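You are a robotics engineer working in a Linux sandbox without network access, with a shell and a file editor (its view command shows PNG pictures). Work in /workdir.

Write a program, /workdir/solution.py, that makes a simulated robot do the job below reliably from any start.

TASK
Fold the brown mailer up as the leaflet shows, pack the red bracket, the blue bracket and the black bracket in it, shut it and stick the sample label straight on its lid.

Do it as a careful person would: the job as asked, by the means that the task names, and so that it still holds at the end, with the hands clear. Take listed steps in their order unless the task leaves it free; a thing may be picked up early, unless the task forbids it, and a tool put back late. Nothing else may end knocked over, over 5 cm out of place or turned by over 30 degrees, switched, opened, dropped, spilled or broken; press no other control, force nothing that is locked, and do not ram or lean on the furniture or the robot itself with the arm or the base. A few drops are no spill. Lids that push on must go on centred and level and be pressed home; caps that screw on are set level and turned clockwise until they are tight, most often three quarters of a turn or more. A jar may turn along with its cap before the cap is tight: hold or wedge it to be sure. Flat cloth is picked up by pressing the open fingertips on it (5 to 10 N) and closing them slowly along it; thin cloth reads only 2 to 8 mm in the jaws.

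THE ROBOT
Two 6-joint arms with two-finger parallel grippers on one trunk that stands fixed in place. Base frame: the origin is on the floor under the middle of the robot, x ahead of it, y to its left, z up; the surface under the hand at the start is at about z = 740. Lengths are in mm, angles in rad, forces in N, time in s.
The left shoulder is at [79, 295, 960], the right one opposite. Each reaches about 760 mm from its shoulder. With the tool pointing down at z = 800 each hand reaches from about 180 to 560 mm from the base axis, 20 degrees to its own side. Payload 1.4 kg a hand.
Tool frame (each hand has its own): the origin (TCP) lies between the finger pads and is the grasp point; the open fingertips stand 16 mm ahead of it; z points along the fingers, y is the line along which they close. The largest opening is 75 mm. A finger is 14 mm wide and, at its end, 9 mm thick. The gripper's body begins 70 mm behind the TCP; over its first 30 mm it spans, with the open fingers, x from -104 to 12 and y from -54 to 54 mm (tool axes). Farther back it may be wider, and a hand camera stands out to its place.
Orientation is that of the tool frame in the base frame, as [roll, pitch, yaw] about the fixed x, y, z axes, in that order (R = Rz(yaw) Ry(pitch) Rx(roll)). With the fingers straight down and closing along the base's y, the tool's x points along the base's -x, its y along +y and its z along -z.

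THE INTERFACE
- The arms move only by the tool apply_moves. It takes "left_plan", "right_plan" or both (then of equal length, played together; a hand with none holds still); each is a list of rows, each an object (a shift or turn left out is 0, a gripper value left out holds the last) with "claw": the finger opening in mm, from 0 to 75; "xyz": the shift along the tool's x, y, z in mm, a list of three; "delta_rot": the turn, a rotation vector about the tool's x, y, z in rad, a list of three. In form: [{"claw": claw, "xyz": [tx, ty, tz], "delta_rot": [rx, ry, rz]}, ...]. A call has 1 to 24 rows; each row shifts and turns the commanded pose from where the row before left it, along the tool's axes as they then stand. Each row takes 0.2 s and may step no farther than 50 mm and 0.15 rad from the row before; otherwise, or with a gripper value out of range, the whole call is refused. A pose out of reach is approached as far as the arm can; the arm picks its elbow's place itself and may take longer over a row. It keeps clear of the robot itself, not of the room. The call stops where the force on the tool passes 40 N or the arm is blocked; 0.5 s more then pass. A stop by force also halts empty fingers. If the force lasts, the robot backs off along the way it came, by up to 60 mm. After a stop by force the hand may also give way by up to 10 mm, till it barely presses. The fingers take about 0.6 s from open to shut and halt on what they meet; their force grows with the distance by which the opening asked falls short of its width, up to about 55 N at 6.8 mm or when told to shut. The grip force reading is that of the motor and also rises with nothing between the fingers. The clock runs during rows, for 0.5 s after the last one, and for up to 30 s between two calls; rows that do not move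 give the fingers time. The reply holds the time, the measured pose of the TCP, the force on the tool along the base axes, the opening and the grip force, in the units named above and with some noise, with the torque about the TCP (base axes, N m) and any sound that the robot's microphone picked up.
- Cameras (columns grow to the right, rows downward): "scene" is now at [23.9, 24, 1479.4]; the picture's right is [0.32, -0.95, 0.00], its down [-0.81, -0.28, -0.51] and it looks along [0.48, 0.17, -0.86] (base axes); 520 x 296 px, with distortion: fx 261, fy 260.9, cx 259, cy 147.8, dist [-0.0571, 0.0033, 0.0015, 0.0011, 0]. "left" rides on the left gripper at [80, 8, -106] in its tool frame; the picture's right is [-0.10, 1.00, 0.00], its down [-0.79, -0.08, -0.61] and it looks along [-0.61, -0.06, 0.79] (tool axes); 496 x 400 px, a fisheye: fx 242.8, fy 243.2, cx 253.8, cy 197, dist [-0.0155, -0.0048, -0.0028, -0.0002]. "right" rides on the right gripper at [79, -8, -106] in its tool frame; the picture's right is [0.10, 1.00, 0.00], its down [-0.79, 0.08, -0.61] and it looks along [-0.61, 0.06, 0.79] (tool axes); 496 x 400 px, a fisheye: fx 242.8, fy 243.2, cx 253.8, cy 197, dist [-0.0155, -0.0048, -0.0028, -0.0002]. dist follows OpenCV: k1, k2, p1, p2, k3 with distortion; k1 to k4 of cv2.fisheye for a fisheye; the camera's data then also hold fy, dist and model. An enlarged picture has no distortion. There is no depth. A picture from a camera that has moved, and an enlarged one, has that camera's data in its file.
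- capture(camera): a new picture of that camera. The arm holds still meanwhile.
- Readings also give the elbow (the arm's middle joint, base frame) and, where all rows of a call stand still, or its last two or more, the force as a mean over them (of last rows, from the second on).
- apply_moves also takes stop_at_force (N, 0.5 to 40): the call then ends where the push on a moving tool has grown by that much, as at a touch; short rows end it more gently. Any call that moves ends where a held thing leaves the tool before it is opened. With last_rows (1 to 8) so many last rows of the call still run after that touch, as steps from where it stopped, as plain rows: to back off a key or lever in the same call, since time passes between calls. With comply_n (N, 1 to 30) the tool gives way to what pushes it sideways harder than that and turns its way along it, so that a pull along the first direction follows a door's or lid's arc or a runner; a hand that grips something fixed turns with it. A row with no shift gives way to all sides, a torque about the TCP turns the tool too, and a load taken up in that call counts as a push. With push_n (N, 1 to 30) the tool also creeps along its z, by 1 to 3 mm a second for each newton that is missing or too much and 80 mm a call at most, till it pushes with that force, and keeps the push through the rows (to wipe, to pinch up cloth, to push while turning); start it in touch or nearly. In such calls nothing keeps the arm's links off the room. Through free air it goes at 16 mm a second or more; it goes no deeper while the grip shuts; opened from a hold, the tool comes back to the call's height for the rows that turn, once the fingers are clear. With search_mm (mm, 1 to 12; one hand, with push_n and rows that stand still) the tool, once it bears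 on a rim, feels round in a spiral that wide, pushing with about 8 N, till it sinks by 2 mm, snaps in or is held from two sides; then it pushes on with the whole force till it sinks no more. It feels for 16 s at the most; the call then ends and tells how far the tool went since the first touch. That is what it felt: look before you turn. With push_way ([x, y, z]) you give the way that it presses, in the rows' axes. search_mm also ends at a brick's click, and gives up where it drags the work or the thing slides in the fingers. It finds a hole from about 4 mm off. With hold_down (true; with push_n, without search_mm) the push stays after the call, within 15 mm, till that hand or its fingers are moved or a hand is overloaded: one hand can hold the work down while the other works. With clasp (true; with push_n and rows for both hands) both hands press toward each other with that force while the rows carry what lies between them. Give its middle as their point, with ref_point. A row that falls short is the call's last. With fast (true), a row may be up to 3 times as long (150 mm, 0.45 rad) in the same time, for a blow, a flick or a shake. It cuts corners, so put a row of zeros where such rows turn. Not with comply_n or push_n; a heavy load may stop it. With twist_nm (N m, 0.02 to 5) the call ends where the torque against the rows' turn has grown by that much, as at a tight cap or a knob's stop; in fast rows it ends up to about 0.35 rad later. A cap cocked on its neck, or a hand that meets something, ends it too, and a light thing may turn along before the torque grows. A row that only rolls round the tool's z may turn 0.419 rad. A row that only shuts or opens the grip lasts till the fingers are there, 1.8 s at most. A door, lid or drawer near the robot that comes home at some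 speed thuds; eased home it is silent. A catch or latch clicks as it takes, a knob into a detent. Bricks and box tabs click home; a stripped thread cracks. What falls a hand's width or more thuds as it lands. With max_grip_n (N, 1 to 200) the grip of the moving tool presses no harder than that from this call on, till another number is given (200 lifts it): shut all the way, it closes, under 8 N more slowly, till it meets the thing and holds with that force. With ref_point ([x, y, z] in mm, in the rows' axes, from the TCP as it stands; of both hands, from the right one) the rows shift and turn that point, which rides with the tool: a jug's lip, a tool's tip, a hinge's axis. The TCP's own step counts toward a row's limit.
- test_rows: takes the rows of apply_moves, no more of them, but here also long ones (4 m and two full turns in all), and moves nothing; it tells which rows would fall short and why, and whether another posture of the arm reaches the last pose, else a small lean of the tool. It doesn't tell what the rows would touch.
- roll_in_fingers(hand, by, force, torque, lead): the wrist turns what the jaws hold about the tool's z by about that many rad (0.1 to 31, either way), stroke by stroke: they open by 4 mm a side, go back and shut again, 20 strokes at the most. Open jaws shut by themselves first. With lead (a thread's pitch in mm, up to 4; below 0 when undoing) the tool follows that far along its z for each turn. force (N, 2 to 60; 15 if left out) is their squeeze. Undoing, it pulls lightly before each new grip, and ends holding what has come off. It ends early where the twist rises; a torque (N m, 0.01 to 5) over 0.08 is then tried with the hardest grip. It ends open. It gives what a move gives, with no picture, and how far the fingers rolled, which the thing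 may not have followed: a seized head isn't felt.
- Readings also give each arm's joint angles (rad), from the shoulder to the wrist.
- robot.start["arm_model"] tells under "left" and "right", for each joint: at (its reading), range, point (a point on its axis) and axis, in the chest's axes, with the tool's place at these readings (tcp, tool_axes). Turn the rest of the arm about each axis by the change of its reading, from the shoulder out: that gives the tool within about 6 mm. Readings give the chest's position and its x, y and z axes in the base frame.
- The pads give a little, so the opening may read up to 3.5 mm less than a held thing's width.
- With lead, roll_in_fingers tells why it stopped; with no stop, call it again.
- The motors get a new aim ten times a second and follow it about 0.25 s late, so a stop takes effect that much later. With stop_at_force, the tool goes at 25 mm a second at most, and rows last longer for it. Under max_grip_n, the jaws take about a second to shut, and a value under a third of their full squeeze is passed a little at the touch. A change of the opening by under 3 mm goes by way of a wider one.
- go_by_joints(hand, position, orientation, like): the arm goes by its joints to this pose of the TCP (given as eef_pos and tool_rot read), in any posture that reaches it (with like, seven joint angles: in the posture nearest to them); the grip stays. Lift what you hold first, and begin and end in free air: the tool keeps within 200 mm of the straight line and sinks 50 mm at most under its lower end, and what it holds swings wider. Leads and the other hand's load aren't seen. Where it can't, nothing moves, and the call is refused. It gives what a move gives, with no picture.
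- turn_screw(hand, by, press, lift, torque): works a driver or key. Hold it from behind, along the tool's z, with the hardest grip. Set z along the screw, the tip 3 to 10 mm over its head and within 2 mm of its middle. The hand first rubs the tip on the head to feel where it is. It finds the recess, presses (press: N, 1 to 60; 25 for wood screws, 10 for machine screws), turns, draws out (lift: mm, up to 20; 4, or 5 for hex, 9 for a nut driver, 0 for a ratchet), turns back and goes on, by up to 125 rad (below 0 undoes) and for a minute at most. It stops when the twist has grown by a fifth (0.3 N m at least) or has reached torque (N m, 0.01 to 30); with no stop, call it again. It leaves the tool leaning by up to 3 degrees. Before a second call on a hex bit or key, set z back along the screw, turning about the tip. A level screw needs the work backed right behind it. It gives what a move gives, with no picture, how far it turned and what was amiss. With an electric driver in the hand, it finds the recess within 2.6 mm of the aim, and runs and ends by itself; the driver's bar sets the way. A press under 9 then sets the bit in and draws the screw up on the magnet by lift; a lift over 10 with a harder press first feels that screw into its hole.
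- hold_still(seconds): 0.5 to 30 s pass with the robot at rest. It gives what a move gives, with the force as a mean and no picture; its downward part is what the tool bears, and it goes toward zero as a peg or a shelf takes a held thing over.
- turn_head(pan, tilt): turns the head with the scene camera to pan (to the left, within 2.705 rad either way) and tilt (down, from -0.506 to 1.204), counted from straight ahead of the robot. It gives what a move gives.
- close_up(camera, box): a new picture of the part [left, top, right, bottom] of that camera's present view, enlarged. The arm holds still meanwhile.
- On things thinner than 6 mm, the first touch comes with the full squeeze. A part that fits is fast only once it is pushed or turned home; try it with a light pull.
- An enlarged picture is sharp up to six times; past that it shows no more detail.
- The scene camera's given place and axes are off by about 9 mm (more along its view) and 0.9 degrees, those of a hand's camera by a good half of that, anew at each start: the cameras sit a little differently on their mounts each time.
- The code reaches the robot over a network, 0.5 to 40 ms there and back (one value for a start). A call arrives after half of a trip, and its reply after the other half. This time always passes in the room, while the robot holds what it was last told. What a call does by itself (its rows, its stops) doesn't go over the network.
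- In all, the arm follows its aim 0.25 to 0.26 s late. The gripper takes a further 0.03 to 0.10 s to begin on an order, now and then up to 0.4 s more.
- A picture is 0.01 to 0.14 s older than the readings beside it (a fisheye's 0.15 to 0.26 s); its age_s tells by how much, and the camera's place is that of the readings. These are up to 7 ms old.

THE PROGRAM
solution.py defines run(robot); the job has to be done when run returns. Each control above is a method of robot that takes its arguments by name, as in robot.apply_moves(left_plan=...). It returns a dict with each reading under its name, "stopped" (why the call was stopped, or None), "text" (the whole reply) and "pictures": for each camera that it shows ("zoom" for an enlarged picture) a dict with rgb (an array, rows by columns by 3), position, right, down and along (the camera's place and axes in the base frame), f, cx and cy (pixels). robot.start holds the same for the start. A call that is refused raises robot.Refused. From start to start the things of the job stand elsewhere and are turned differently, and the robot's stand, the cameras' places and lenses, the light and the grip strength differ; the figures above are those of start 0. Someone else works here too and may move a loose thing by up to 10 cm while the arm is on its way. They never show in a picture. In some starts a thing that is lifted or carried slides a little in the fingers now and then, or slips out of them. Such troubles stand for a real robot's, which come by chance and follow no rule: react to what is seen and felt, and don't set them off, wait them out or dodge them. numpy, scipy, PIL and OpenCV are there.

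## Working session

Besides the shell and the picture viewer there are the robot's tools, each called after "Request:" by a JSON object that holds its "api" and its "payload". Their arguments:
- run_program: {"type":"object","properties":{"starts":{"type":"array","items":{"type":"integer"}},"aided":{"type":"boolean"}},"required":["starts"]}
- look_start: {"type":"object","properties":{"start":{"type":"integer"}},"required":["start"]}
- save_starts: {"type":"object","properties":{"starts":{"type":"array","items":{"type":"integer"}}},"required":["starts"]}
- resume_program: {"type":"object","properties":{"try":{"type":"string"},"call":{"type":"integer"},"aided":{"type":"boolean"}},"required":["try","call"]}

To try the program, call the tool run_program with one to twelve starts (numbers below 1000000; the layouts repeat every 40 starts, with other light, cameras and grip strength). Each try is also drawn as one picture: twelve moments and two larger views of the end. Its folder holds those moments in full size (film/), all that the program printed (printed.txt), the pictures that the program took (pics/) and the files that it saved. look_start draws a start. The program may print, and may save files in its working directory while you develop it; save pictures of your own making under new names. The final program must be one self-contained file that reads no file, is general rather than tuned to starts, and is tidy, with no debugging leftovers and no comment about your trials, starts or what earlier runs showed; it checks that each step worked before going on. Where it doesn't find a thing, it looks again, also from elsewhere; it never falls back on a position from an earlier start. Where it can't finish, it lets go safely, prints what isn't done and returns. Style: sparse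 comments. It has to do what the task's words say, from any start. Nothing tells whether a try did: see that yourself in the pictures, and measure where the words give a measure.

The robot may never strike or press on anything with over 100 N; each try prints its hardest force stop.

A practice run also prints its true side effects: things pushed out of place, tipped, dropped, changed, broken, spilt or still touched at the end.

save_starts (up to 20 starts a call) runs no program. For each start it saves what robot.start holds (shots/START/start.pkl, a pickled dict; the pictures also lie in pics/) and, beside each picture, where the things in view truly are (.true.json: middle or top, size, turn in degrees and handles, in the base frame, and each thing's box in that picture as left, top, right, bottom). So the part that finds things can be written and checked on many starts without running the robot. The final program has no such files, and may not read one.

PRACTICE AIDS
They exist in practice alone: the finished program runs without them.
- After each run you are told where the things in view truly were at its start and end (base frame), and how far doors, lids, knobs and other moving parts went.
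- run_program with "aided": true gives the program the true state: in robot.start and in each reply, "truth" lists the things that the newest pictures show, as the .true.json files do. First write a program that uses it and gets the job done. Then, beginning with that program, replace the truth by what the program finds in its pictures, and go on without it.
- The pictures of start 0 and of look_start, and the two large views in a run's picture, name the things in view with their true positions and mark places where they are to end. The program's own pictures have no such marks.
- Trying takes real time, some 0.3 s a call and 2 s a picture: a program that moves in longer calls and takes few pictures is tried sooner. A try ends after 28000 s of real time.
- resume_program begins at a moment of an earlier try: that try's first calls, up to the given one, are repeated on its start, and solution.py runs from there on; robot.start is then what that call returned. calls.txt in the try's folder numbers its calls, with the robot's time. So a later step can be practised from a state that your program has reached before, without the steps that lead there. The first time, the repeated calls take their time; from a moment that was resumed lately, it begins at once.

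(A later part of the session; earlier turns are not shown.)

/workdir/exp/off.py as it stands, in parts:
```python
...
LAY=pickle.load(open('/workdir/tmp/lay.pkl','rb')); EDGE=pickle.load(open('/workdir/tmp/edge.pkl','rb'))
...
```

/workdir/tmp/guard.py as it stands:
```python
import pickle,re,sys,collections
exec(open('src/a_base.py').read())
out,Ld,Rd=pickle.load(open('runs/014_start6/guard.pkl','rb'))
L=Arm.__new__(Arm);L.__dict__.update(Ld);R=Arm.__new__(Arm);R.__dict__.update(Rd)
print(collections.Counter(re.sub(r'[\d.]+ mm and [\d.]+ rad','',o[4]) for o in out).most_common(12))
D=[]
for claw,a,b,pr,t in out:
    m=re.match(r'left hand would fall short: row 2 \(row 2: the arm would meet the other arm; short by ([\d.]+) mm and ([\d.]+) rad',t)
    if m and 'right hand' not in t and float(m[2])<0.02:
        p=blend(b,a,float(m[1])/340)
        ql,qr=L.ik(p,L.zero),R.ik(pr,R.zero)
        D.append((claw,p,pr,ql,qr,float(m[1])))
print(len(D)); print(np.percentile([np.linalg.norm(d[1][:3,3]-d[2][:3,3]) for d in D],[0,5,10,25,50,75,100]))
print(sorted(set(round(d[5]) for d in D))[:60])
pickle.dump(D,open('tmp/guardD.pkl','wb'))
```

Request:
{"api": "run_program", "payload": {"starts": [6,4,38], "aided": true}}

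```text
start 6: the program ran to its end; ended at 490 s after 309 calls; force stops 0; side effects: sample box on the floor; picture: runs/126_start6/film.png
truly, at the start (base frame, mm): brown mailer middle [451.0, 53.0, 741.0], turned -86.0 degrees; red bracket middle [473.0, -246.0, 758.0], turned -1.0 degrees; brown mailer inside top [455.0, 53.0, 743.0], turned -86.0 degrees; blue bracket middle [364.0, -201.0, 758.0], turned 106.0 degrees; black bracket middle [401.0, -269.0, 758.0], turned -48.0 degrees; sample label middle [614.0, -165.0, 815.0], turned -74.0 degrees; brown mailer front wall middle [367.0, 46.0, 741.0], turned to 0.0 degrees (shut 90.0, open 0.0); brown mailer right front ear middle [376.0, -68.0, 741.0], turned to -0.0 degrees (shut 90.0, open 0.0); brown mailer right inner wall middle [466.0, -134.0, 741.0], turned to 0.0 degrees (shut 90.0, open 0.0); brown mailer left front ear middle [359.0, 161.0, 741.0], turned to -0.0 degrees (shut 90.0, open 0.0); pallet bracket middle [420.0, -373.0, 762.0], turned -93.0 degrees; brown mailer right wall top middle [463.0, -102.0, 741.0], turned to 0.0 degrees (shut 90.0, open 0.0); brown mailer right outer wall middle [461.0, -70.0, 741.0], turned to -0.0 degrees (shut 90.0, open 0.0); pallet bracket middle [420.0, -427.0, 762.0], turned -90.0 degrees; brown mailer left outer wall middle [442.0, 175.0, 741.0], turned to -0.0 degrees (shut 90.0, open 0.0); pallet bracket middle [520.0, -373.0, 762.0], turned -88.0 degrees
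truly, at the end (base frame, mm): brown mailer middle [162.0, 214.0, 58.0], turned -61.0 degrees; red bracket middle [473.0, -246.0, 758.0], turned -1.0 degrees; brown mailer inside top [164.0, 216.0, 54.0], turned -61.0 degrees; blue bracket middle [364.0, -201.0, 758.0], turned 106.0 degrees; black bracket middle [401.0, -269.0, 758.0], turned -48.0 degrees; sample label middle [614.0, -165.0, 815.0], turned -74.0 degrees; pallet bracket middle [420.0, -373.0, 762.0], turned -93.0 degrees; pallet bracket middle [420.0, -427.0, 762.0], turned -90.0 degrees; pallet bracket middle [420.0, -481.0, 762.0], turned -87.0 degrees; shallow bracket tray middle [470.0, -427.0, 747.0], turned -90.0 degrees; pallet bracket middle [520.0, -373.0, 762.0], turned -88.0 degrees; pallet bracket middle [520.0, -427.0, 762.0], turned -92.0 degrees; pallet bracket middle [520.0, -481.0, 762.0], turned -89.0 degrees
truly, parts that move: brown mailer front wall turns from 90 (shut) to 0 (open) degrees: 0 at the start, 0 to 145.9 on the way, 79.8 at the end; brown mailer right front ear turns from 90 (shut) to 0 (open) degrees: -0 at the start, -21.4 to -0 on the way, -5.9 at the end; brown mailer right inner wall turns from 90 (shut) to 0 (open) degrees: 0 at the start, 0 to 0 on the way, 0 at the end; brown mailer left front ear turns from 90 (shut) to 0 (open) degrees: -0 at the start, -21.4 to -0 on the way, -5.9 at the end; brown mailer right wall top turns from 90 (shut) to 0 (open) degrees: 0 at the start, -0.1 to 0 on the way, 0 at the end; brown mailer right outer wall turns from 90 (shut) to 0 (open) degrees: -0 at the start, -0 to 1.7 on the way, -0 at the end; brown mailer left outer wall turns from 90 (shut) to 0 (open) degrees: -0 at the start, -0.1 to 3.9 on the way, 0.1 at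 the end; brown mailer right back ear turns from 90 (shut) to 0 (open) degrees: 0 at the start, -25.6 to 12 on the way, -11.7 at the end
gauge [2.18 1.08 0.  ] 0.3
lift_front #80 125s
   #102   front=8
lift_front #102 161s
   #131   front=19
lift_front #131 204s
   place (420 230 -120) 19 ['12'] 4s
   #149 (442 215 -121) d27  front=49
set_front #152 255s
   place (420 205 -120) 16 [] 9s
   #170 (419 214 -120) d9  
   #195   front=86 lfe=-8 rfe=-8
set_back #195 356s
   place (400 255 -110) 16 [] 1s
  [229] stopped in row 12 (right hand): the arm was blocked
While trying to set the back wall upright: stopped in row 12 (right hand): the arm was blocked; the commanded pose is now the measured one
   withdraw #229
   #238 (385 240 -111) d19  front=80 back=73 lfe=-6 lbe=-4 rbe=-5 rw=-4
set_back #238 425s
   place (400 230 -110) 15 [] 2s
   #241   rfe=-6
   #255   rbe=-10
   set_back right room -2
  [261] stopped in row 10 (right hand): the arm was blocked
While trying to set the back wall upright: stopped in row 10 (right hand): the arm was blocked; the commanded pose is now the measured one
   withdraw #261
   #269 (297 252 -121) d107  back=76 rbe=-5
set_back #269 468s
   place (360 255 -100) 14 [] 1s
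   #286   rbe=-10
   set_back right room 0
  [292] stopped in row 10 (right hand): the arm was blocked
While trying to set the back wall upright: stopped in row 10 (right hand): the arm was blocked; the commanded pose is now the measured one
   withdraw #292
  [296] heard: thud
   #309 (163 213 -61) d224 tilt71 back=85 rbe=-5
close_side #309 516s

start 4: the program ran to its end; ended at 1453 s after 724 calls; force stops 0; side effects: none; picture: runs/126_start4/film.png
truly, at the start (base frame, mm): brown mailer middle [465.0, 251.0, 741.0], turned -92.0 degrees; red bracket middle [360.0, 16.0, 758.0], turned -96.0 degrees; brown mailer inside top [469.0, 250.0, 743.0], turned -92.0 degrees; blue bracket middle [370.0, -50.0, 758.0], turned 73.0 degrees; black bracket middle [460.0, -139.0, 758.0], turned 37.0 degrees; sample label middle [590.0, -102.0, 815.0], turned -70.0 degrees; pallet bracket middle [420.0, -381.0, 762.0], turned -87.0 degrees; pallet bracket middle [420.0, -327.0, 762.0], turned -90.0 degrees; brown mailer right front ear middle [377.0, 139.0, 741.0], turned to -0.0 degrees (shut 90.0, open 0.0); pallet bracket middle [420.0, -273.0, 762.0], turned -93.0 degrees; brown mailer front wall middle [380.0, 254.0, 741.0], turned to 0.0 degrees (shut 90.0, open 0.0); shallow bracket tray middle [470.0, -327.0, 747.0], turned -90.0 degrees; pallet bracket middle [520.0, -381.0, 762.0], turned -89.0 degrees; brown mailer right outer wall middle [461.0, 128.0, 741.0], turned to -0.0 degrees (shut 90.0, open 0.0); pallet bracket middle [520.0, -327.0, 762.0], turned -92.0 degrees; brown mailer right wall top middle [459.0, 96.0, 741.0], turned to 0.0 degrees (shut 90.0, open 0.0)
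truly, at the end (base frame, mm): brown mailer middle [465.0, 186.0, 742.0], turned -79.0 degrees; red bracket middle [360.0, 16.0, 758.0], turned -96.0 degrees; brown mailer inside top [469.0, 187.0, 743.0], turned -79.0 degrees; blue bracket middle [370.0, -50.0, 758.0], turned 73.0 degrees; black bracket middle [460.0, -139.0, 758.0], turned 37.0 degrees; sample label middle [590.0, -102.0, 815.0], turned -70.0 degrees; brown mailer left front ear middle [412.0, 270.0, 773.0], turned to 83.7 degrees (shut 90.0, open 0.0); pallet bracket middle [420.0, -327.0, 762.0], turned -90.0 degrees; pallet bracket middle [420.0, -381.0, 762.0], turned -87.0 degrees; pallet bracket middle [420.0, -273.0, 762.0], turned -93.0 degrees; brown mailer left inner wall middle [430.0, 370.0, 742.0], turned to 0.7 degrees (shut 90.0, open 0.0); brown mailer left wall top middle [436.0, 339.0, 742.0], turned to 0.1 degrees (shut 90.0, open 0.0); brown mailer left outer wall middle [442.0, 307.0, 742.0], turned to 0.2 degrees (shut 90.0, open 0.0); brown mailer front wall middle [405.0, 175.0, 770.0], turned to 80.6 degrees (shut 90.0, open 0.0); shallow bracket tray middle [470.0, -327.0, 747.0], turned -90.0 degrees; pallet bracket middle [520.0, -327.0, 762.0], turned -92.0 degrees
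truly, parts that move: brown mailer right front ear turns from 90 (shut) to 0 (open) degrees: -0 at the start, -50.9 to 141.6 on the way, 66.9 at the end; brown mailer front wall turns from 90 (shut) to 0 (open) degrees: 0 at the start, 0 to 144.5 on the way, 80.6 at the end; brown mailer right outer wall turns from 90 (shut) to 0 (open) degrees: -0 at the start, -0.1 to 1.5 on the way, 0.1 at the end; brown mailer right wall top turns from 90 (shut) to 0 (open) degrees: 0 at the start, 0 to 0.3 on the way, 0.2 at the end; brown mailer left front ear turns from 90 (shut) to 0 (open) degrees: -0 at the start, -18 to 143.1 on the way, 83.7 at the end; brown mailer left outer wall turns from 90 (shut) to 0 (open) degrees: -0 at the start, -0 to 3.7 on the way, 0.2 at the end; brown mailer left wall top turns from 90 (shut) to 0 (open) degrees: 0 at the start, -0.1 to 1 on the way, 0.1 at the end; brown mailer left inner wall turns from 90 (shut) to 0 (open) degrees: 0 at the start, -0.1 to 1 on the way, 0.7 at the end
each: row 5 (row 5: the arm would meet the other arm; short by 13.0 mm and 0.035 rad)
  [302] right hand out of reach: row 1 (row 1: the arm would meet the other arm; short by 5.0 mm and 0.0 rad)
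   #310 (470 214 -80) d49  
set_front #310 563s
   place (440 205 -80) 16 [] 11s
   #328 (431 203 -80) d10  
   #346 (435 203 -80) d6  
   #357   front=27
   #360   front=39
  [361] right hand out of reach: row 16 (row 16: the arm would meet the other arm; short by 3.0 mm and 0.105 rad)
  [364] right hand out of reach: row 1 (row 1: the arm would meet the other arm; short by 8.0 mm and 0.017 rad)
   set_front right room 1
  [365] right hand out of reach: row 1 (row 1: the arm would meet the other arm; short by 6.0 mm and 0.035 rad)
  [366] right hand out of reach: row 1 (row 1: the arm would meet the other arm; short by 16.0 mm and 0.087 rad)
  [369] right hand out of reach: row 5 (row 5: the arm would meet the other arm; short by 13.0 mm and 0.035 rad)
  [374] right hand out of reach: row 20 (row 20: the arm would meet the robot's body; short by 19.0 mm and 0.105 rad)
  [375] right hand out of reach: row 1 (row 1: the arm would meet the robot's body; short by 17.0 mm and 0.122 rad)
   #378   front=15
lift_front #378 694s
   #406 (438 204 -81) d5  front=24
lift_front #406 730s
   place stay 20 ['-99'] 4s
  [413] stopped in row 5 (left hand): the held thing left the tool
   #425 (447 202 -82) d10  front=49
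set_front #428 769s
   place stay 12 [] 2s
   pin right room -6
   #452   front=86 lfe=-6
set_back #452 831s
   place (480 330 -140) 6 [] 5s
   #455   rfe=-28
   #499   back=85 rfe=-15 rbe=-5 rw=-9
close_side #499 920s
   place (480 205 -90) 19 ['19', '-22'] 26s
   #505   lbe=-9
   #519 (475 206 -90) d5  
   #525   back=82
   #545   front=81 rfe=83
   #548   rbe=-11
   tuck_ear right room -4
   #556   lbe=-6 rfe=67
   tuck_ear right room -5
   #567   rbe=-6
While trying to close the sides: an ear doesn't stay in
   withdraw #567
close_side #586 1104s
   place (480 205 -80) 14 ['14', '-99'] 36s
   #589   back=50
   #609   back=52
   #617   lfe=84
   tuck_ear left room 1
   #628   lbe=-3 rbe=-3
   tuck_ear left room -0
While trying to close the sides: an ear doesn't stay in
   withdraw #639
close_side #659 1296s
   place (460 180 -80) 20 ['20', '-99'] 24s
   #662   back=34
   #677   rbe=-6
   #683   rbe=-4
   tuck_ear left room 0
   tuck_ear left room 3
   #704   back=31
While trying to close the sides: an ear doesn't stay in
   withdraw #704
close_side #724 1444s

start 38: the program ran to its end; ended at 807 s after 460 calls; force stops 1, the hardest at 40 N; side effects: none; picture: runs/126_start38/film.png
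truly, at the start (base frame, mm): brown mailer middle [404.0, 88.0, 741.0], turned -58.0 degrees; red bracket middle [316.0, -170.0, 758.0], turned -11.0 degrees; brown mailer inside top [407.0, 90.0, 743.0], turned -58.0 degrees; blue bracket middle [440.0, -279.0, 758.0], turned -141.0 degrees; black bracket middle [407.0, -167.0, 758.0], turned 7.0 degrees; sample label middle [572.0, -117.0, 815.0], turned -94.0 degrees; pallet bracket middle [370.0, -373.0, 762.0], turned -93.0 degrees; brown mailer front wall middle [331.0, 43.0, 741.0], turned to 0.0 degrees (shut 90.0, open 0.0); brown mailer left front ear middle [272.0, 141.0, 741.0], turned to -0.0 degrees (shut 90.0, open 0.0); pallet bracket middle [470.0, -373.0, 762.0], turned -88.0 degrees; pallet bracket middle [370.0, -427.0, 762.0], turned -90.0 degrees; shallow bracket tray middle [420.0, -427.0, 747.0], turned -90.0 degrees; brown mailer left outer wall middle [339.0, 192.0, 741.0], turned to -0.0 degrees (shut 90.0, open 0.0); pallet bracket middle [470.0, -427.0, 762.0], turned -92.0 degrees; brown mailer right front ear middle [393.0, -54.0, 741.0], turned to -0.0 degrees (shut 90.0, open 0.0); brown mailer left wall top middle [322.0, 220.0, 741.0], turned to 0.0 degrees (shut 90.0, open 0.0)
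truly, at the end (base frame, mm): brown mailer middle [369.0, 105.0, 742.0], turned -59.0 degrees; red bracket middle [316.0, -170.0, 758.0], turned -11.0 degrees; brown mailer inside top [372.0, 107.0, 743.0], turned -59.0 degrees; blue bracket middle [440.0, -279.0, 758.0], turned -141.0 degrees; black bracket middle [407.0, -167.0, 758.0], turned 7.0 degrees; sample label middle [572.0, -117.0, 815.0], turned -94.0 degrees; pallet bracket middle [370.0, -373.0, 762.0], turned -93.0 degrees; pallet bracket middle [370.0, -427.0, 762.0], turned -90.0 degrees; brown mailer left inner wall middle [273.0, 265.0, 742.0], turned to -0.0 degrees (shut 90.0, open 0.0); brown mailer left back ear middle [382.0, 247.0, 742.0], turned to 0.3 degrees (shut 90.0, open 0.0); brown mailer left wall top middle [289.0, 238.0, 742.0], turned to -0.1 degrees (shut 90.0, open 0.0); pallet bracket middle [370.0, -481.0, 762.0], turned -87.0 degrees; pallet bracket middle [470.0, -373.0, 762.0], turned -88.0 degrees; brown mailer left outer wall middle [306.0, 210.0, 742.0], turned to 0.1 degrees (shut 90.0, open 0.0); shallow bracket tray middle [420.0, -427.0, 747.0], turned -90.0 degrees; brown mailer left lid wing middle [462.0, 281.0, 742.0], turned to 0.2 degrees (shut 90.0, open 0.0)
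truly, parts that move: brown mailer front wall turns from 90 (shut) to 0 (open) degrees: 0 at the start, 0 to 87.4 on the way, 48.2 at the end; brown mailer left front ear turns from 90 (shut) to 0 (open) degrees: -0 at the start, -0 to -0 on the way, 0 at the end; brown mailer left outer wall turns from 90 (shut) to 0 (open) degrees: -0 at the start, -0 to 0.6 on the way, 0.1 at the end; brown mailer right front ear turns from 90 (shut) to 0 (open) degrees: -0 at the start, -0 to -0 on the way, -0 at the end; brown mailer left wall top turns from 90 (shut) to 0 (open) degrees: 0 at the start, -0.1 to 0 on the way, -0.1 at the end; brown mailer right inner wall turns from 90 (shut) to 0 (open) degrees: 0 at the start, -0.1 to 0.1 on the way, 0 at the end; brown mailer left inner wall turns from 90 (shut) to 0 (open) degrees: 0 at the start, 0 to 0 on the way, -0 at the end; brown mailer left back ear turns from 90 (shut) to 0 (open) degrees: 0 at the start, 0 to 0.4 on the way, 0.3 at the end
ts end (1 is at the shoulder); short by 13.0 mm and 0.035 rad)
set_front #371 664s
   place stay 30 [] 2s
   pin right room -5
  [379] left hand out of reach: row 2 (row 2: joint 4 at its end (1 is at the shoulder); short by 10.0 mm and 0.017 rad)
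  [380] left hand out of reach: row 10 (row 10: the arm would meet the robot's body; short by 4.0 mm and 0.017 rad)
  [381] left hand out of reach: row 1 (row 1: the arm would meet the robot's body; short by 25.0 mm and 0.017 rad)
  [384] left hand out of reach: row 1 (row 1: the arm would meet the robot's body; short by 20.0 mm and 0.07 rad)
  [385] left hand out of reach: row 1 (row 1: the arm would meet the robot's body; short by 6.0 mm and 0.017 rad)
  [392] left hand out of reach: row 3 (row 3: joint 4 at its end (1 is at the shoulder); short by 23.0 mm and 0.035 rad)
  [393] left hand out of reach: row 2 (row 2: joint 4 at its end (1 is at the shoulder); short by 19.0 mm and 0.07 rad)
  [394] left hand out of reach: row 1 (row 1: joint 4 at its end (1 is at the shoulder); short by 3.0 mm and 0.052 rad)
set_front #399 724s
   place stay 29 [] 2s
   pin right room -5
  [407] left hand out of reach: row 1 (row 1: joint 4 at its end (1 is at the shoulder); short by 23.0 mm and 0.07 rad)
  [408] left hand out of reach: row 6 (row 6: the arm would meet the robot's body; short by 6.0 mm and 0.017 rad)
  [409] left hand out of reach: row 1 (row 1: the arm would meet the robot's body; short by 26.0 mm and 0.017 rad)
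  [412] left hand out of reach: row 1 (row 1: the arm would meet the robot's body; short by 20.0 mm and 0.07 rad)
  [413] left hand out of reach: row 1 (row 1: the arm would meet the robot's body; short by 9.0 mm and 0.035 rad)
  [418] left hand out of reach: row 5 (row 5: joint 4 at its end (1 is at the shoulder); short by 5.0 mm and 0.017 rad)
  [420] left hand out of reach: row 1 (row 1: joint 4 at its end (1 is at the shoulder); short by 18.0 mm and 0.035 rad)
  [421] left hand out of reach: row 2 (row 2: joint 4 at its end (1 is at the shoulder); short by 17.0 mm and 0.07 rad)
   #431   front=85
set_back #431 788s
   place (380 305 -110) 10 [] 4s
   #434   front=48
  [438] left hand out of reach: row 1 (row 1: the arm would meet the robot's body; short by 19.0 mm and 0.07 rad)
  [439] left hand out of reach: row 4 (row 4: the arm would meet the robot's body; short by 7.0 mm and 0.0 rad)
While trying to set the back wall upright: the fingers missed the front wall
   withdraw #443
set_front #460 826s
```

```bash
cd /workdir && cat > tmp/t1.py <<'E'
exec(open('exp/off.py').read())
for n in sorted(range(40),key=lambda n:EDGE[n]['front']):
    E,L=EDGE[n],LAY[n]; print('%2d f%3.0f tray x%3.0f y%4.0f lab %3.0f %4.0f'%(n,E['front'],E['tray'][0],E['tray'][3],*L['sample label']['centre'][:2]),end=' | ' if (k:=globals().get('k',0)+1)%3 else '\n')
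E
python3 tmp/t1.py; echo; head -45 runs/126_start4/printed.txt | cut -c1-130 | grep -v "row 1 ("; head -30 runs/126_start38/printed.txt | cut -c1-130| grep -v "row 1 ("
```

```text
 1 f190 tray x250 y-190 lab 534   54 | 25 f195 tray x265 y-325 lab 476 -219 | 11 f200 tray x270 y-330 lab 509 -153
23 f200 tray x270 y-265 lab 437 -170 | 39 f200 tray x265 y-390 lab 441 -147 | 20 f205 tray x275 y-260 lab 480  -89
31 f225 tray x290 y-380 lab 439 -268 | 22 f235 tray x300 y-285 lab 561 -126 |  3 f240 tray x305 y-245 lab 525   -8
33 f240 tray x305 y-240 lab 423  -95 |  8 f245 tray x315 y-260 lab 502 -132 | 26 f245 tray x310 y-290 lab 461 -158
30 f245 tray x315 y-300 lab 497  -62 | 19 f250 tray x315 y-180 lab 495 -103 | 21 f250 tray x315 y-295 lab 522  -89
38 f250 tray x315 y-315 lab 572 -117 |  5 f255 tray x325 y-350 lab 445 -232 | 13 f255 tray x320 y-305 lab 532  -51
10 f260 tray x320 y-325 lab 563  -57 | 29 f270 tray x340 y-325 lab 568  -62 | 35 f280 tray x345 y-190 lab 588  -48
 2 f285 tray x355 y-190 lab 627  105 |  4 f285 tray x350 y-250 lab 590 -102 | 17 f285 tray x350 y-395 lab 450 -186
 0 f290 tray x360 y-235 lab 463  -66 |  7 f290 tray x355 y-340 lab 458 -154 | 14 f290 tray x355 y-160 lab 611  -14
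18 f290 tray x355 y-225 lab 564  -81 |  6 f295 tray x370 y-330 lab 614 -165 | 34 f295 tray x365 y-235 lab 534 -110
12 f300 tray x370 y-375 lab 617 -220 | 15 f315 tray x385 y-200 lab 594  -27 | 28 f320 tray x390 y-340 lab 620 -106
16 f340 tray x405 y-335 lab 678 -155 |  9 f355 tray x420 y-235 lab 625  -52 | 24 f355 tray x420 y-185 lab 666   19
36 f355 tray x420 y-225 lab 601 -104 | 27 f365 tray x435 y-190 lab 622  -44 | 32 f365 tray x435 y-215 lab 598  -54
37 f415 tray x485 y-230 lab 735   38 | 
gauge [-3.9  -6.09  0.  ] -0.7
lift_front #80 117s
   #99   front=6
lift_front #99 147s
   #125 (466 245 -93) d5  front=15
lift_front #125 184s
   #152   front=28
lift_front #152 231s
   place (440 255 -90) 20 ['-99'] 10s
   #170 (437 246 -90) d9  front=46
set_front #173 290s
   place stay 23 [] 2s
  [180] right hand out of reach: row 23 (row 23: the arm would meet the other arm; short by 15.0 mm and 0.035 rad)
  [190] right hand out of reach: row 3 (row 3: the arm would meet the other arm; short by 7.0 mm and 0.052 rad)
   #197   front=36
lift_front #197 345s
   place stay 22 ['-99'] 4s
  [204] stopped in row 5 (left hand): the held thing left the tool
   #216 (432 239 -91) d9  front=50
set_front #219 387s
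   place (440 255 -90) 21 [] 5s
   #237 (437 247 -90) d8  
  [244] right hand out of reach: row 24 (row 24: the arm would meet the other arm; short by 13.0 mm and 0.052 rad)
   #261   front=39
lift_front #261 473s
   place stay 24 ['-99'] 5s
  [268] stopped in row 5 (left hand): the held thing left the tool
   #280 (434 236 -89) d12  front=50
set_front #283 513s
   place stay 22 [] 1s
  [292] right hand out of reach: row 2 (row 2: the arm would meet the other arm; short by 20.0 mm and 0.07 rad)
  [297] right hand out of reach: row 6 (row 6: the arm would meet the other arm; short by 4.0 mm and 0.035 rad)
  [301] right hand out of reach: row 5 (row 5: the arm would meet the other arm; short by 13.0 mm and 0.035 rad)
   #310 (470 214 -80) d49  
set_front #310 563s
   place (440 205 -80) 16 [] 11s
   #328 (431 203 -80) d10  
   #346 (435 203 -80) d6  
   #357   front=27
   #360   front=39
gauge [ 7.13 -1.68  0.  ] -0.4
lift_front #80 126s
   withdraw #88
lift_front #109 156s
   #132   front=8
lift_front #132 192s
   #135   front=2
   #155   front=9
lift_front #155 232s
   #186 (418 89 -58) d6  front=22
lift_front #186 277s
   place (380 80 -60) 17 ['-99'] 24s
   #189   front=16
While trying to raise the front wall: the right hand has no room
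   withdraw #189
lift_front #206 329s
   #238 (421 91 -59) d5  front=27
lift_front #238 369s
   place (380 105 -60) 21 ['-103'] 20s
   #241   front=18
   haul right room -4
  [248] stopped in row 5 (right hand): the held thing left the tool
   #263 (393 116 -61) d18  front=52
set_front #269 439s
   place (380 105 -60) 23 [] 12s
   #272   front=48
   #290 (375 102 -59) d6  front=52
   #294   front=48
```

```bash
cd /workdir && ls && wc -l src/* && cat build.py && cat tmp/cfg.py && cat exp/aid.py && cat exp/dev.py
```

```text
build.py
exp
keep
mont.py
old
pics
runs
shots
solution.py
src
start0
sub.py
tmp
tr.sh
   278 src/a_base.py
   141 src/b_rig.py
   108 src/c_box.py
   147 src/d_see.py
   119 src/e_cal.py
   346 src/f_plan.py
   451 src/g_ways.py
   125 src/h_find.py
    86 src/i_watch.py
   684 src/j_job.py
  2485 total
import sys,glob,base64,zlib
parts=sorted(glob.glob('src/[a-y]_*.py'))
s=''.join(open(p).read() for p in parts)
for extra in sys.argv[1:]:
    if extra.endswith('.state'): s+='\nSTATE=globals().get("STATE",[])+[%r]\n'%base64.b64encode(zlib.compress(open(extra,'rb').read())).decode()
    else: s+='\n\n'+open(extra).read()
open('solution.py','w').write(s)
compile(s,'solution.py','exec')
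STOP=(); MAXFAIL=3; STEPS=22; SEEN=('curl','seat'); WATCHED=[s+' '+p for s in SIDES for p in ('outer','top','inner')]
def prepare(job): trace(job,('haul','set_front','set_back','close_side','pack','fold_flaps','shut','stick')); fine(job,('curl',))
NAMES={'front wall':'front','back wall':'back','lid':'lid','tuck':'tuck','tuck flap':'tuck','lid tuck':'tuck'}
for _s in SIDES: NAMES.update({_s+' outer wall':_s+' outer',_s+' wall top':_s+' top',_s+' inner wall':_s+' inner',_s+' front ear':_s+' front ear',_s+' back ear':_s+' back ear',_s+' lid wing':_s+' wing'})
MINE=MINE+('Watch',)
def pz(T): return '(%.0f %.0f %.0f)'%(*T[:2,3],np.degrees(yaw_of(T)))
def sh(n): return ''.join(w[0] for w in n.split()) if ' ' in n else n
def tpose(t,z=TABLE): return flat(*t['centre'][:2],rad(t['yaw']),z)
_look=Watch.look
def _look2(self,camera,points=None,pad=8):
    v=_look(self,camera,points,pad); v.truth=getattr(self.rig,'truth',[]); v.arms={h:(a.pose,a.q.copy(),a.width) for h,a in self.rig.arms.items()}
    return v
Watch.look=_look2
def record(self,kind,views,**more):
    out=[dict(png=cv2.imencode('.png',v.pic['rgb'][...,::-1])[1].tobytes(),pic={k:x for k,x in v.pic.items() if k!='rgb'},cam=v.cam,camera=v.camera,tone=self.rig.eyes[v.camera].tone,robot=v.robot,truth=v.truth) for v in views]
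    with open('obs.pkl','ab') as f: pickle.dump(dict(kind=kind,call=self.rig.ncalls,views=out,blocks=dict(self.bench.blocks),front=self.bench.front,gauge=getattr(self,'gauge',None),locked=list(self.locked),packed=list(self.packed),step=getattr(self,'step',''),**more),f)
def true_box(self,views):
    ang=dict(getattr(self,'true',self.box).angles); pose=None; tilt=0; seen=set()
    for v in views:
        for t in v.truth:
            n=t['name'].replace('brown mailer ','')
            if 'now' in t and n in NAMES: ang[NAMES[n]]=t['now']; seen.add(NAMES[n])
            if t['name']=='brown mailer': pose=tpose(t); tilt=t['tilt']
    if pose is None: pose=self.box.pose
    else:
        if not hasattr(self,'gauge'): self.gauge=self.box.pose@inv(pose); print('gauge',at(self.gauge,pose[:3,3])-pose[:3,3],np.degrees(yaw_of(self.gauge)).round(1))
        pose=self.gauge@pose
    for n in ang:
        if n not in seen and self.doubt.get(n,0)>6: ang[n]=self.box.angles[n]
    b=Box(pose,ang); b.tilt=tilt; b.seen=seen
    return b
def told(self,old,new,hand):
    d=distances(new.pose,old.pose); s=' '.join('%s=%.0f'%(sh(k),v) for k,v in new.angles.items() if abs(v-getattr(self,'said',{}).get(k,0))>2.5)
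    self.said=dict(getattr(self,'said',{}),**{k:v for k,v in new.angles.items() if abs(v-getattr(self,'said',{}).get(k,0))>2.5})
    if s or d>4: print('   #%d'%self.rig.ncalls,(pz(new.pose)+' d%.0f'%d if d>4 else ''),'tilt%d'%new.tilt if new.tilt>2 else '',s)
def _observe(self,hand=None):
    views=self.views(hand); more=[]; b=true_box(self,views)
    for n in [n for n,d in self.doubt.items() if d>6][:4]:
        if n not in b.seen:
            x,y,z=b.cloud([n]).mean(0); self.rig.call('turn_head',pan=float(np.arctan2(y,x)),tilt=float(min(1.2,np.arctan2(1479-z,np.hypot(x,y)-30))))
            more.append(self.look('scene')); b=true_box(self,views+more)
    if more: self.rig.call('turn_head',pan=0.1,tilt=1.035)
    record(self,'box',views,hand=hand,prior=(self.box.pose,dict(self.box.angles),dict(self.doubt)),true=(b.pose,b.angles,b.seen,b.tilt))
    told(self,self.box,b,hand); self.true=b; self.box=Box(b.pose,b.angles); self.doubt={n:d for n,d in self.doubt.items() if n not in b.seen and d<24}
if not globals().get('UNAIDED'): Watch.observe=_observe
_approach=Job.approach
def _approach2(self,make,mate=None,look=None):
    import traceback
    w=_approach(self,make,mate,look); f=traceback.extract_stack()[-2].name
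    if w.room<4: print('   %s %s room %.0f'%(f,w.hand,w.room))
    return w
Job.approach=_approach2
_fp=Job.find_place
def _fp2(self,works,wishes=()):
    t=time.time(); p=_fp(self,works,wishes)
    print('   place',pz(p) if distances(p,self.box.pose)>1 else 'stay','%.0f'%self.rate(self.bench,works,p[None],-12)[0],['%.0f'%self.rate(self.bench,[w],p[None],-12)[0] for w in wishes],'%.0fs'%(time.time()-t)); return p
Job.find_place=_fp2
_pending=Job.pending
def _pending2(self):
    what,step=_pending(self); self.step=step.__name__ if step else 'end'; self.nstep=getattr(self,'nstep',0)+1
    self.rig.last=None; so=sys.stdout; sys.stdout=io.StringIO(); dump(self,'s%d'%self.rig.ncalls,0); sys.stdout=so
    print('%s #%d %.0fs'%(self.step,self.rig.ncalls,time.time()-T0))
    if self.step in STOP or self.nfail>=MAXFAIL or self.nstep>STEPS: raise SystemExit
    return what,step
Job.pending=_pending2
_wd=Job.withdraw; Job.nfail=0
def _wd2(self):
    self.nfail+=1; print('   withdraw #%d'%self.rig.ncalls); self.rig.look('scene',zoom_box(self.rig,self.box.cloud(),30)); _wd(self)
Job.withdraw=_wd2
for _n in ('sight_bracket','sight_label'):
    def _w(self,*a,_f=getattr(Watch,_n),_n=_n):
        seen=[]; self.look=lambda *b: (seen.append(Watch.look(self,*b)),seen[-1])[1]
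        try: p=_f(self,*a)
        finally: del self.look
        record(self,_n,seen,args=a,found=p)
        name=a[0]+' bracket' if _n=='sight_bracket' else 'sample label'; t=[t for t in seen[0].truth if t['name']==name]
        if p is None: print('   no',name,'in',seen[0].camera)
        elif t and hasattr(self,'gauge'):
            e=inv(self.gauge@tpose(t[0],p[2,3]))@p; a=np.degrees(wrap(yaw_of(e),np.pi))
            if np.abs(e[:2,3]).max()>5 or abs(a)>10: print('   %s in %s off'%(name,seen[0].camera),e[:2,3].round(),a.round())
        return p
    setattr(Watch,_n,_w)
import sys,io
STEPS=globals().get('STEPS',99)
STOP=globals().get('STOP',()); MAXFAIL=globals().get('MAXFAIL',2)
def run(robot):
    global T0; T0=time.time()
    try:
        if 'STATE' in globals():
            jobs=[undump(zlib.decompress(base64.b64decode(S)),robot) for S in STATE]
            job=min(jobs,key=lambda j:sum(np.abs(j.rig[h].q-np.array(robot.start[h+'_joint angles'])[JOINTS]).sum() for h in HANDS)); job.nfail=job.nstep=0; job.rig.ncalls0=job.rig.ncalls
            if 'prepare' in globals(): prepare(job)
        else:
            ROBOT[0]=robot; job=Job(robot); job.get_ready(); job.observe()
            if 'prepare' in globals(): prepare(job)
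        job.work()
    except SystemExit: pass
    except Failed as e: print('GAVE UP',e)
def fine(job,names):
    import traceback
    f=Rig.go
    def go(self,hand,legs,step=6.0,turn=0.07,rest=1):
        st=[x.name for x in traceback.extract_stack()]
        if isinstance(legs,list) and any(n in st for n in names) and 'approach' not in st:
            for k,l in enumerate(legs): f(self,hand,l,step,turn,rest*(k==len(legs)-1))
        else: f(self,hand,legs,step,turn,rest)
    Rig.go=go
def trace(job,names,cams=None,tag=''):
    "prints after every move of these Job methods"
    import traceback
    for fn in ('move','grip','wait'):
        def w(self,*a,_f=getattr(Rig,fn),_fn=fn,**k):
            r=_f(self,*a,**k); st=[f for f in traceback.extract_stack() if f.name in names]
            if st and not any(f.name in ('travel','approach') for f in traceback.extract_stack()):
                hs=[h for h in HANDS if h in k or (_fn=='grip' and a[0]==h)] or [getattr(job,'lasthand','left')]; h=job.lasthand=hs[0]; A=self[h]; n=self.ncalls
                b=job.box
                if any(f.name in globals().get('SEEN',()) for f in traceback.extract_stack()): b=job.true=true_box(job,[job.look(h)])
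                B=inv(b.pose); e=rotvec((B@A.pose)[:3,:3]@(B@A.aim)[:3,:3].T)
                print('#%d %s'%(n,_fn[0]),h[0],at(B@A.pose,TIP).round(),'err',(at(B@A.pose,TIP)-at(B@A.aim,TIP)).round(),np.degrees(e).round(),'w%.1f/%.0f g%.0f F%.0f'%(A.width,A.claw,A.squeeze,np.linalg.norm(A.force)),
                      ' '.join('%s=%.0f'%(sh(k),b.angles[k]) for k in WATCHED if k in getattr(b,'seen',[])),'d%.0f t%d'%(distances(b.pose,job.box.pose),getattr(b,'tilt',0)),file=open('trace.txt','a'))
            return r
        setattr(Rig,fn,w)
import pickle, base64, zlib, time
np.set_printoptions(suppress=True,linewidth=200,precision=2)
_call=Rig.call
def _counted(self,name,**a):
    self.ncalls=getattr(self,'ncalls',0)+1
    r=_call(self,name,**a)
    odd=[l for l in r['text'].split('\n') if not l.startswith(('clock','left_','right_','chest','head pan','taken','stops so far')) and 'joints allow' not in l and 'times; it has' not in l]
    if odd or r['stopped']: print('  [%d]'%self.ncalls,' | '.join(odd).replace('; the commanded pose is now the measured one','').replace(', approached as far as the arm can','')[:200])
    if 'truth' in r: self.truth=r['truth']
    return r
Rig.call=_counted
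def dump(obj,name,calls):
    class P(pickle.Pickler):
        def persistent_id(s,o):
            if o is ROBOT[0]: return 'robot'
            if isinstance(o,type) and o.__name__ in MINE: return o.__name__
    with open(name+'.state','wb') as f: P(f).dump(obj)
    print('STATE',name,calls)
def undump(data,robot):
    import io
    class U(pickle.Unpickler):
        def persistent_load(s,k): return robot if k=='robot' else globals()[k]
    ROBOT[0]=robot
    return U(io.BytesIO(data)).load()
ROBOT=[object()]; MINE=('Rig','Arm','Eye','Box','Bench','Job','View')
```

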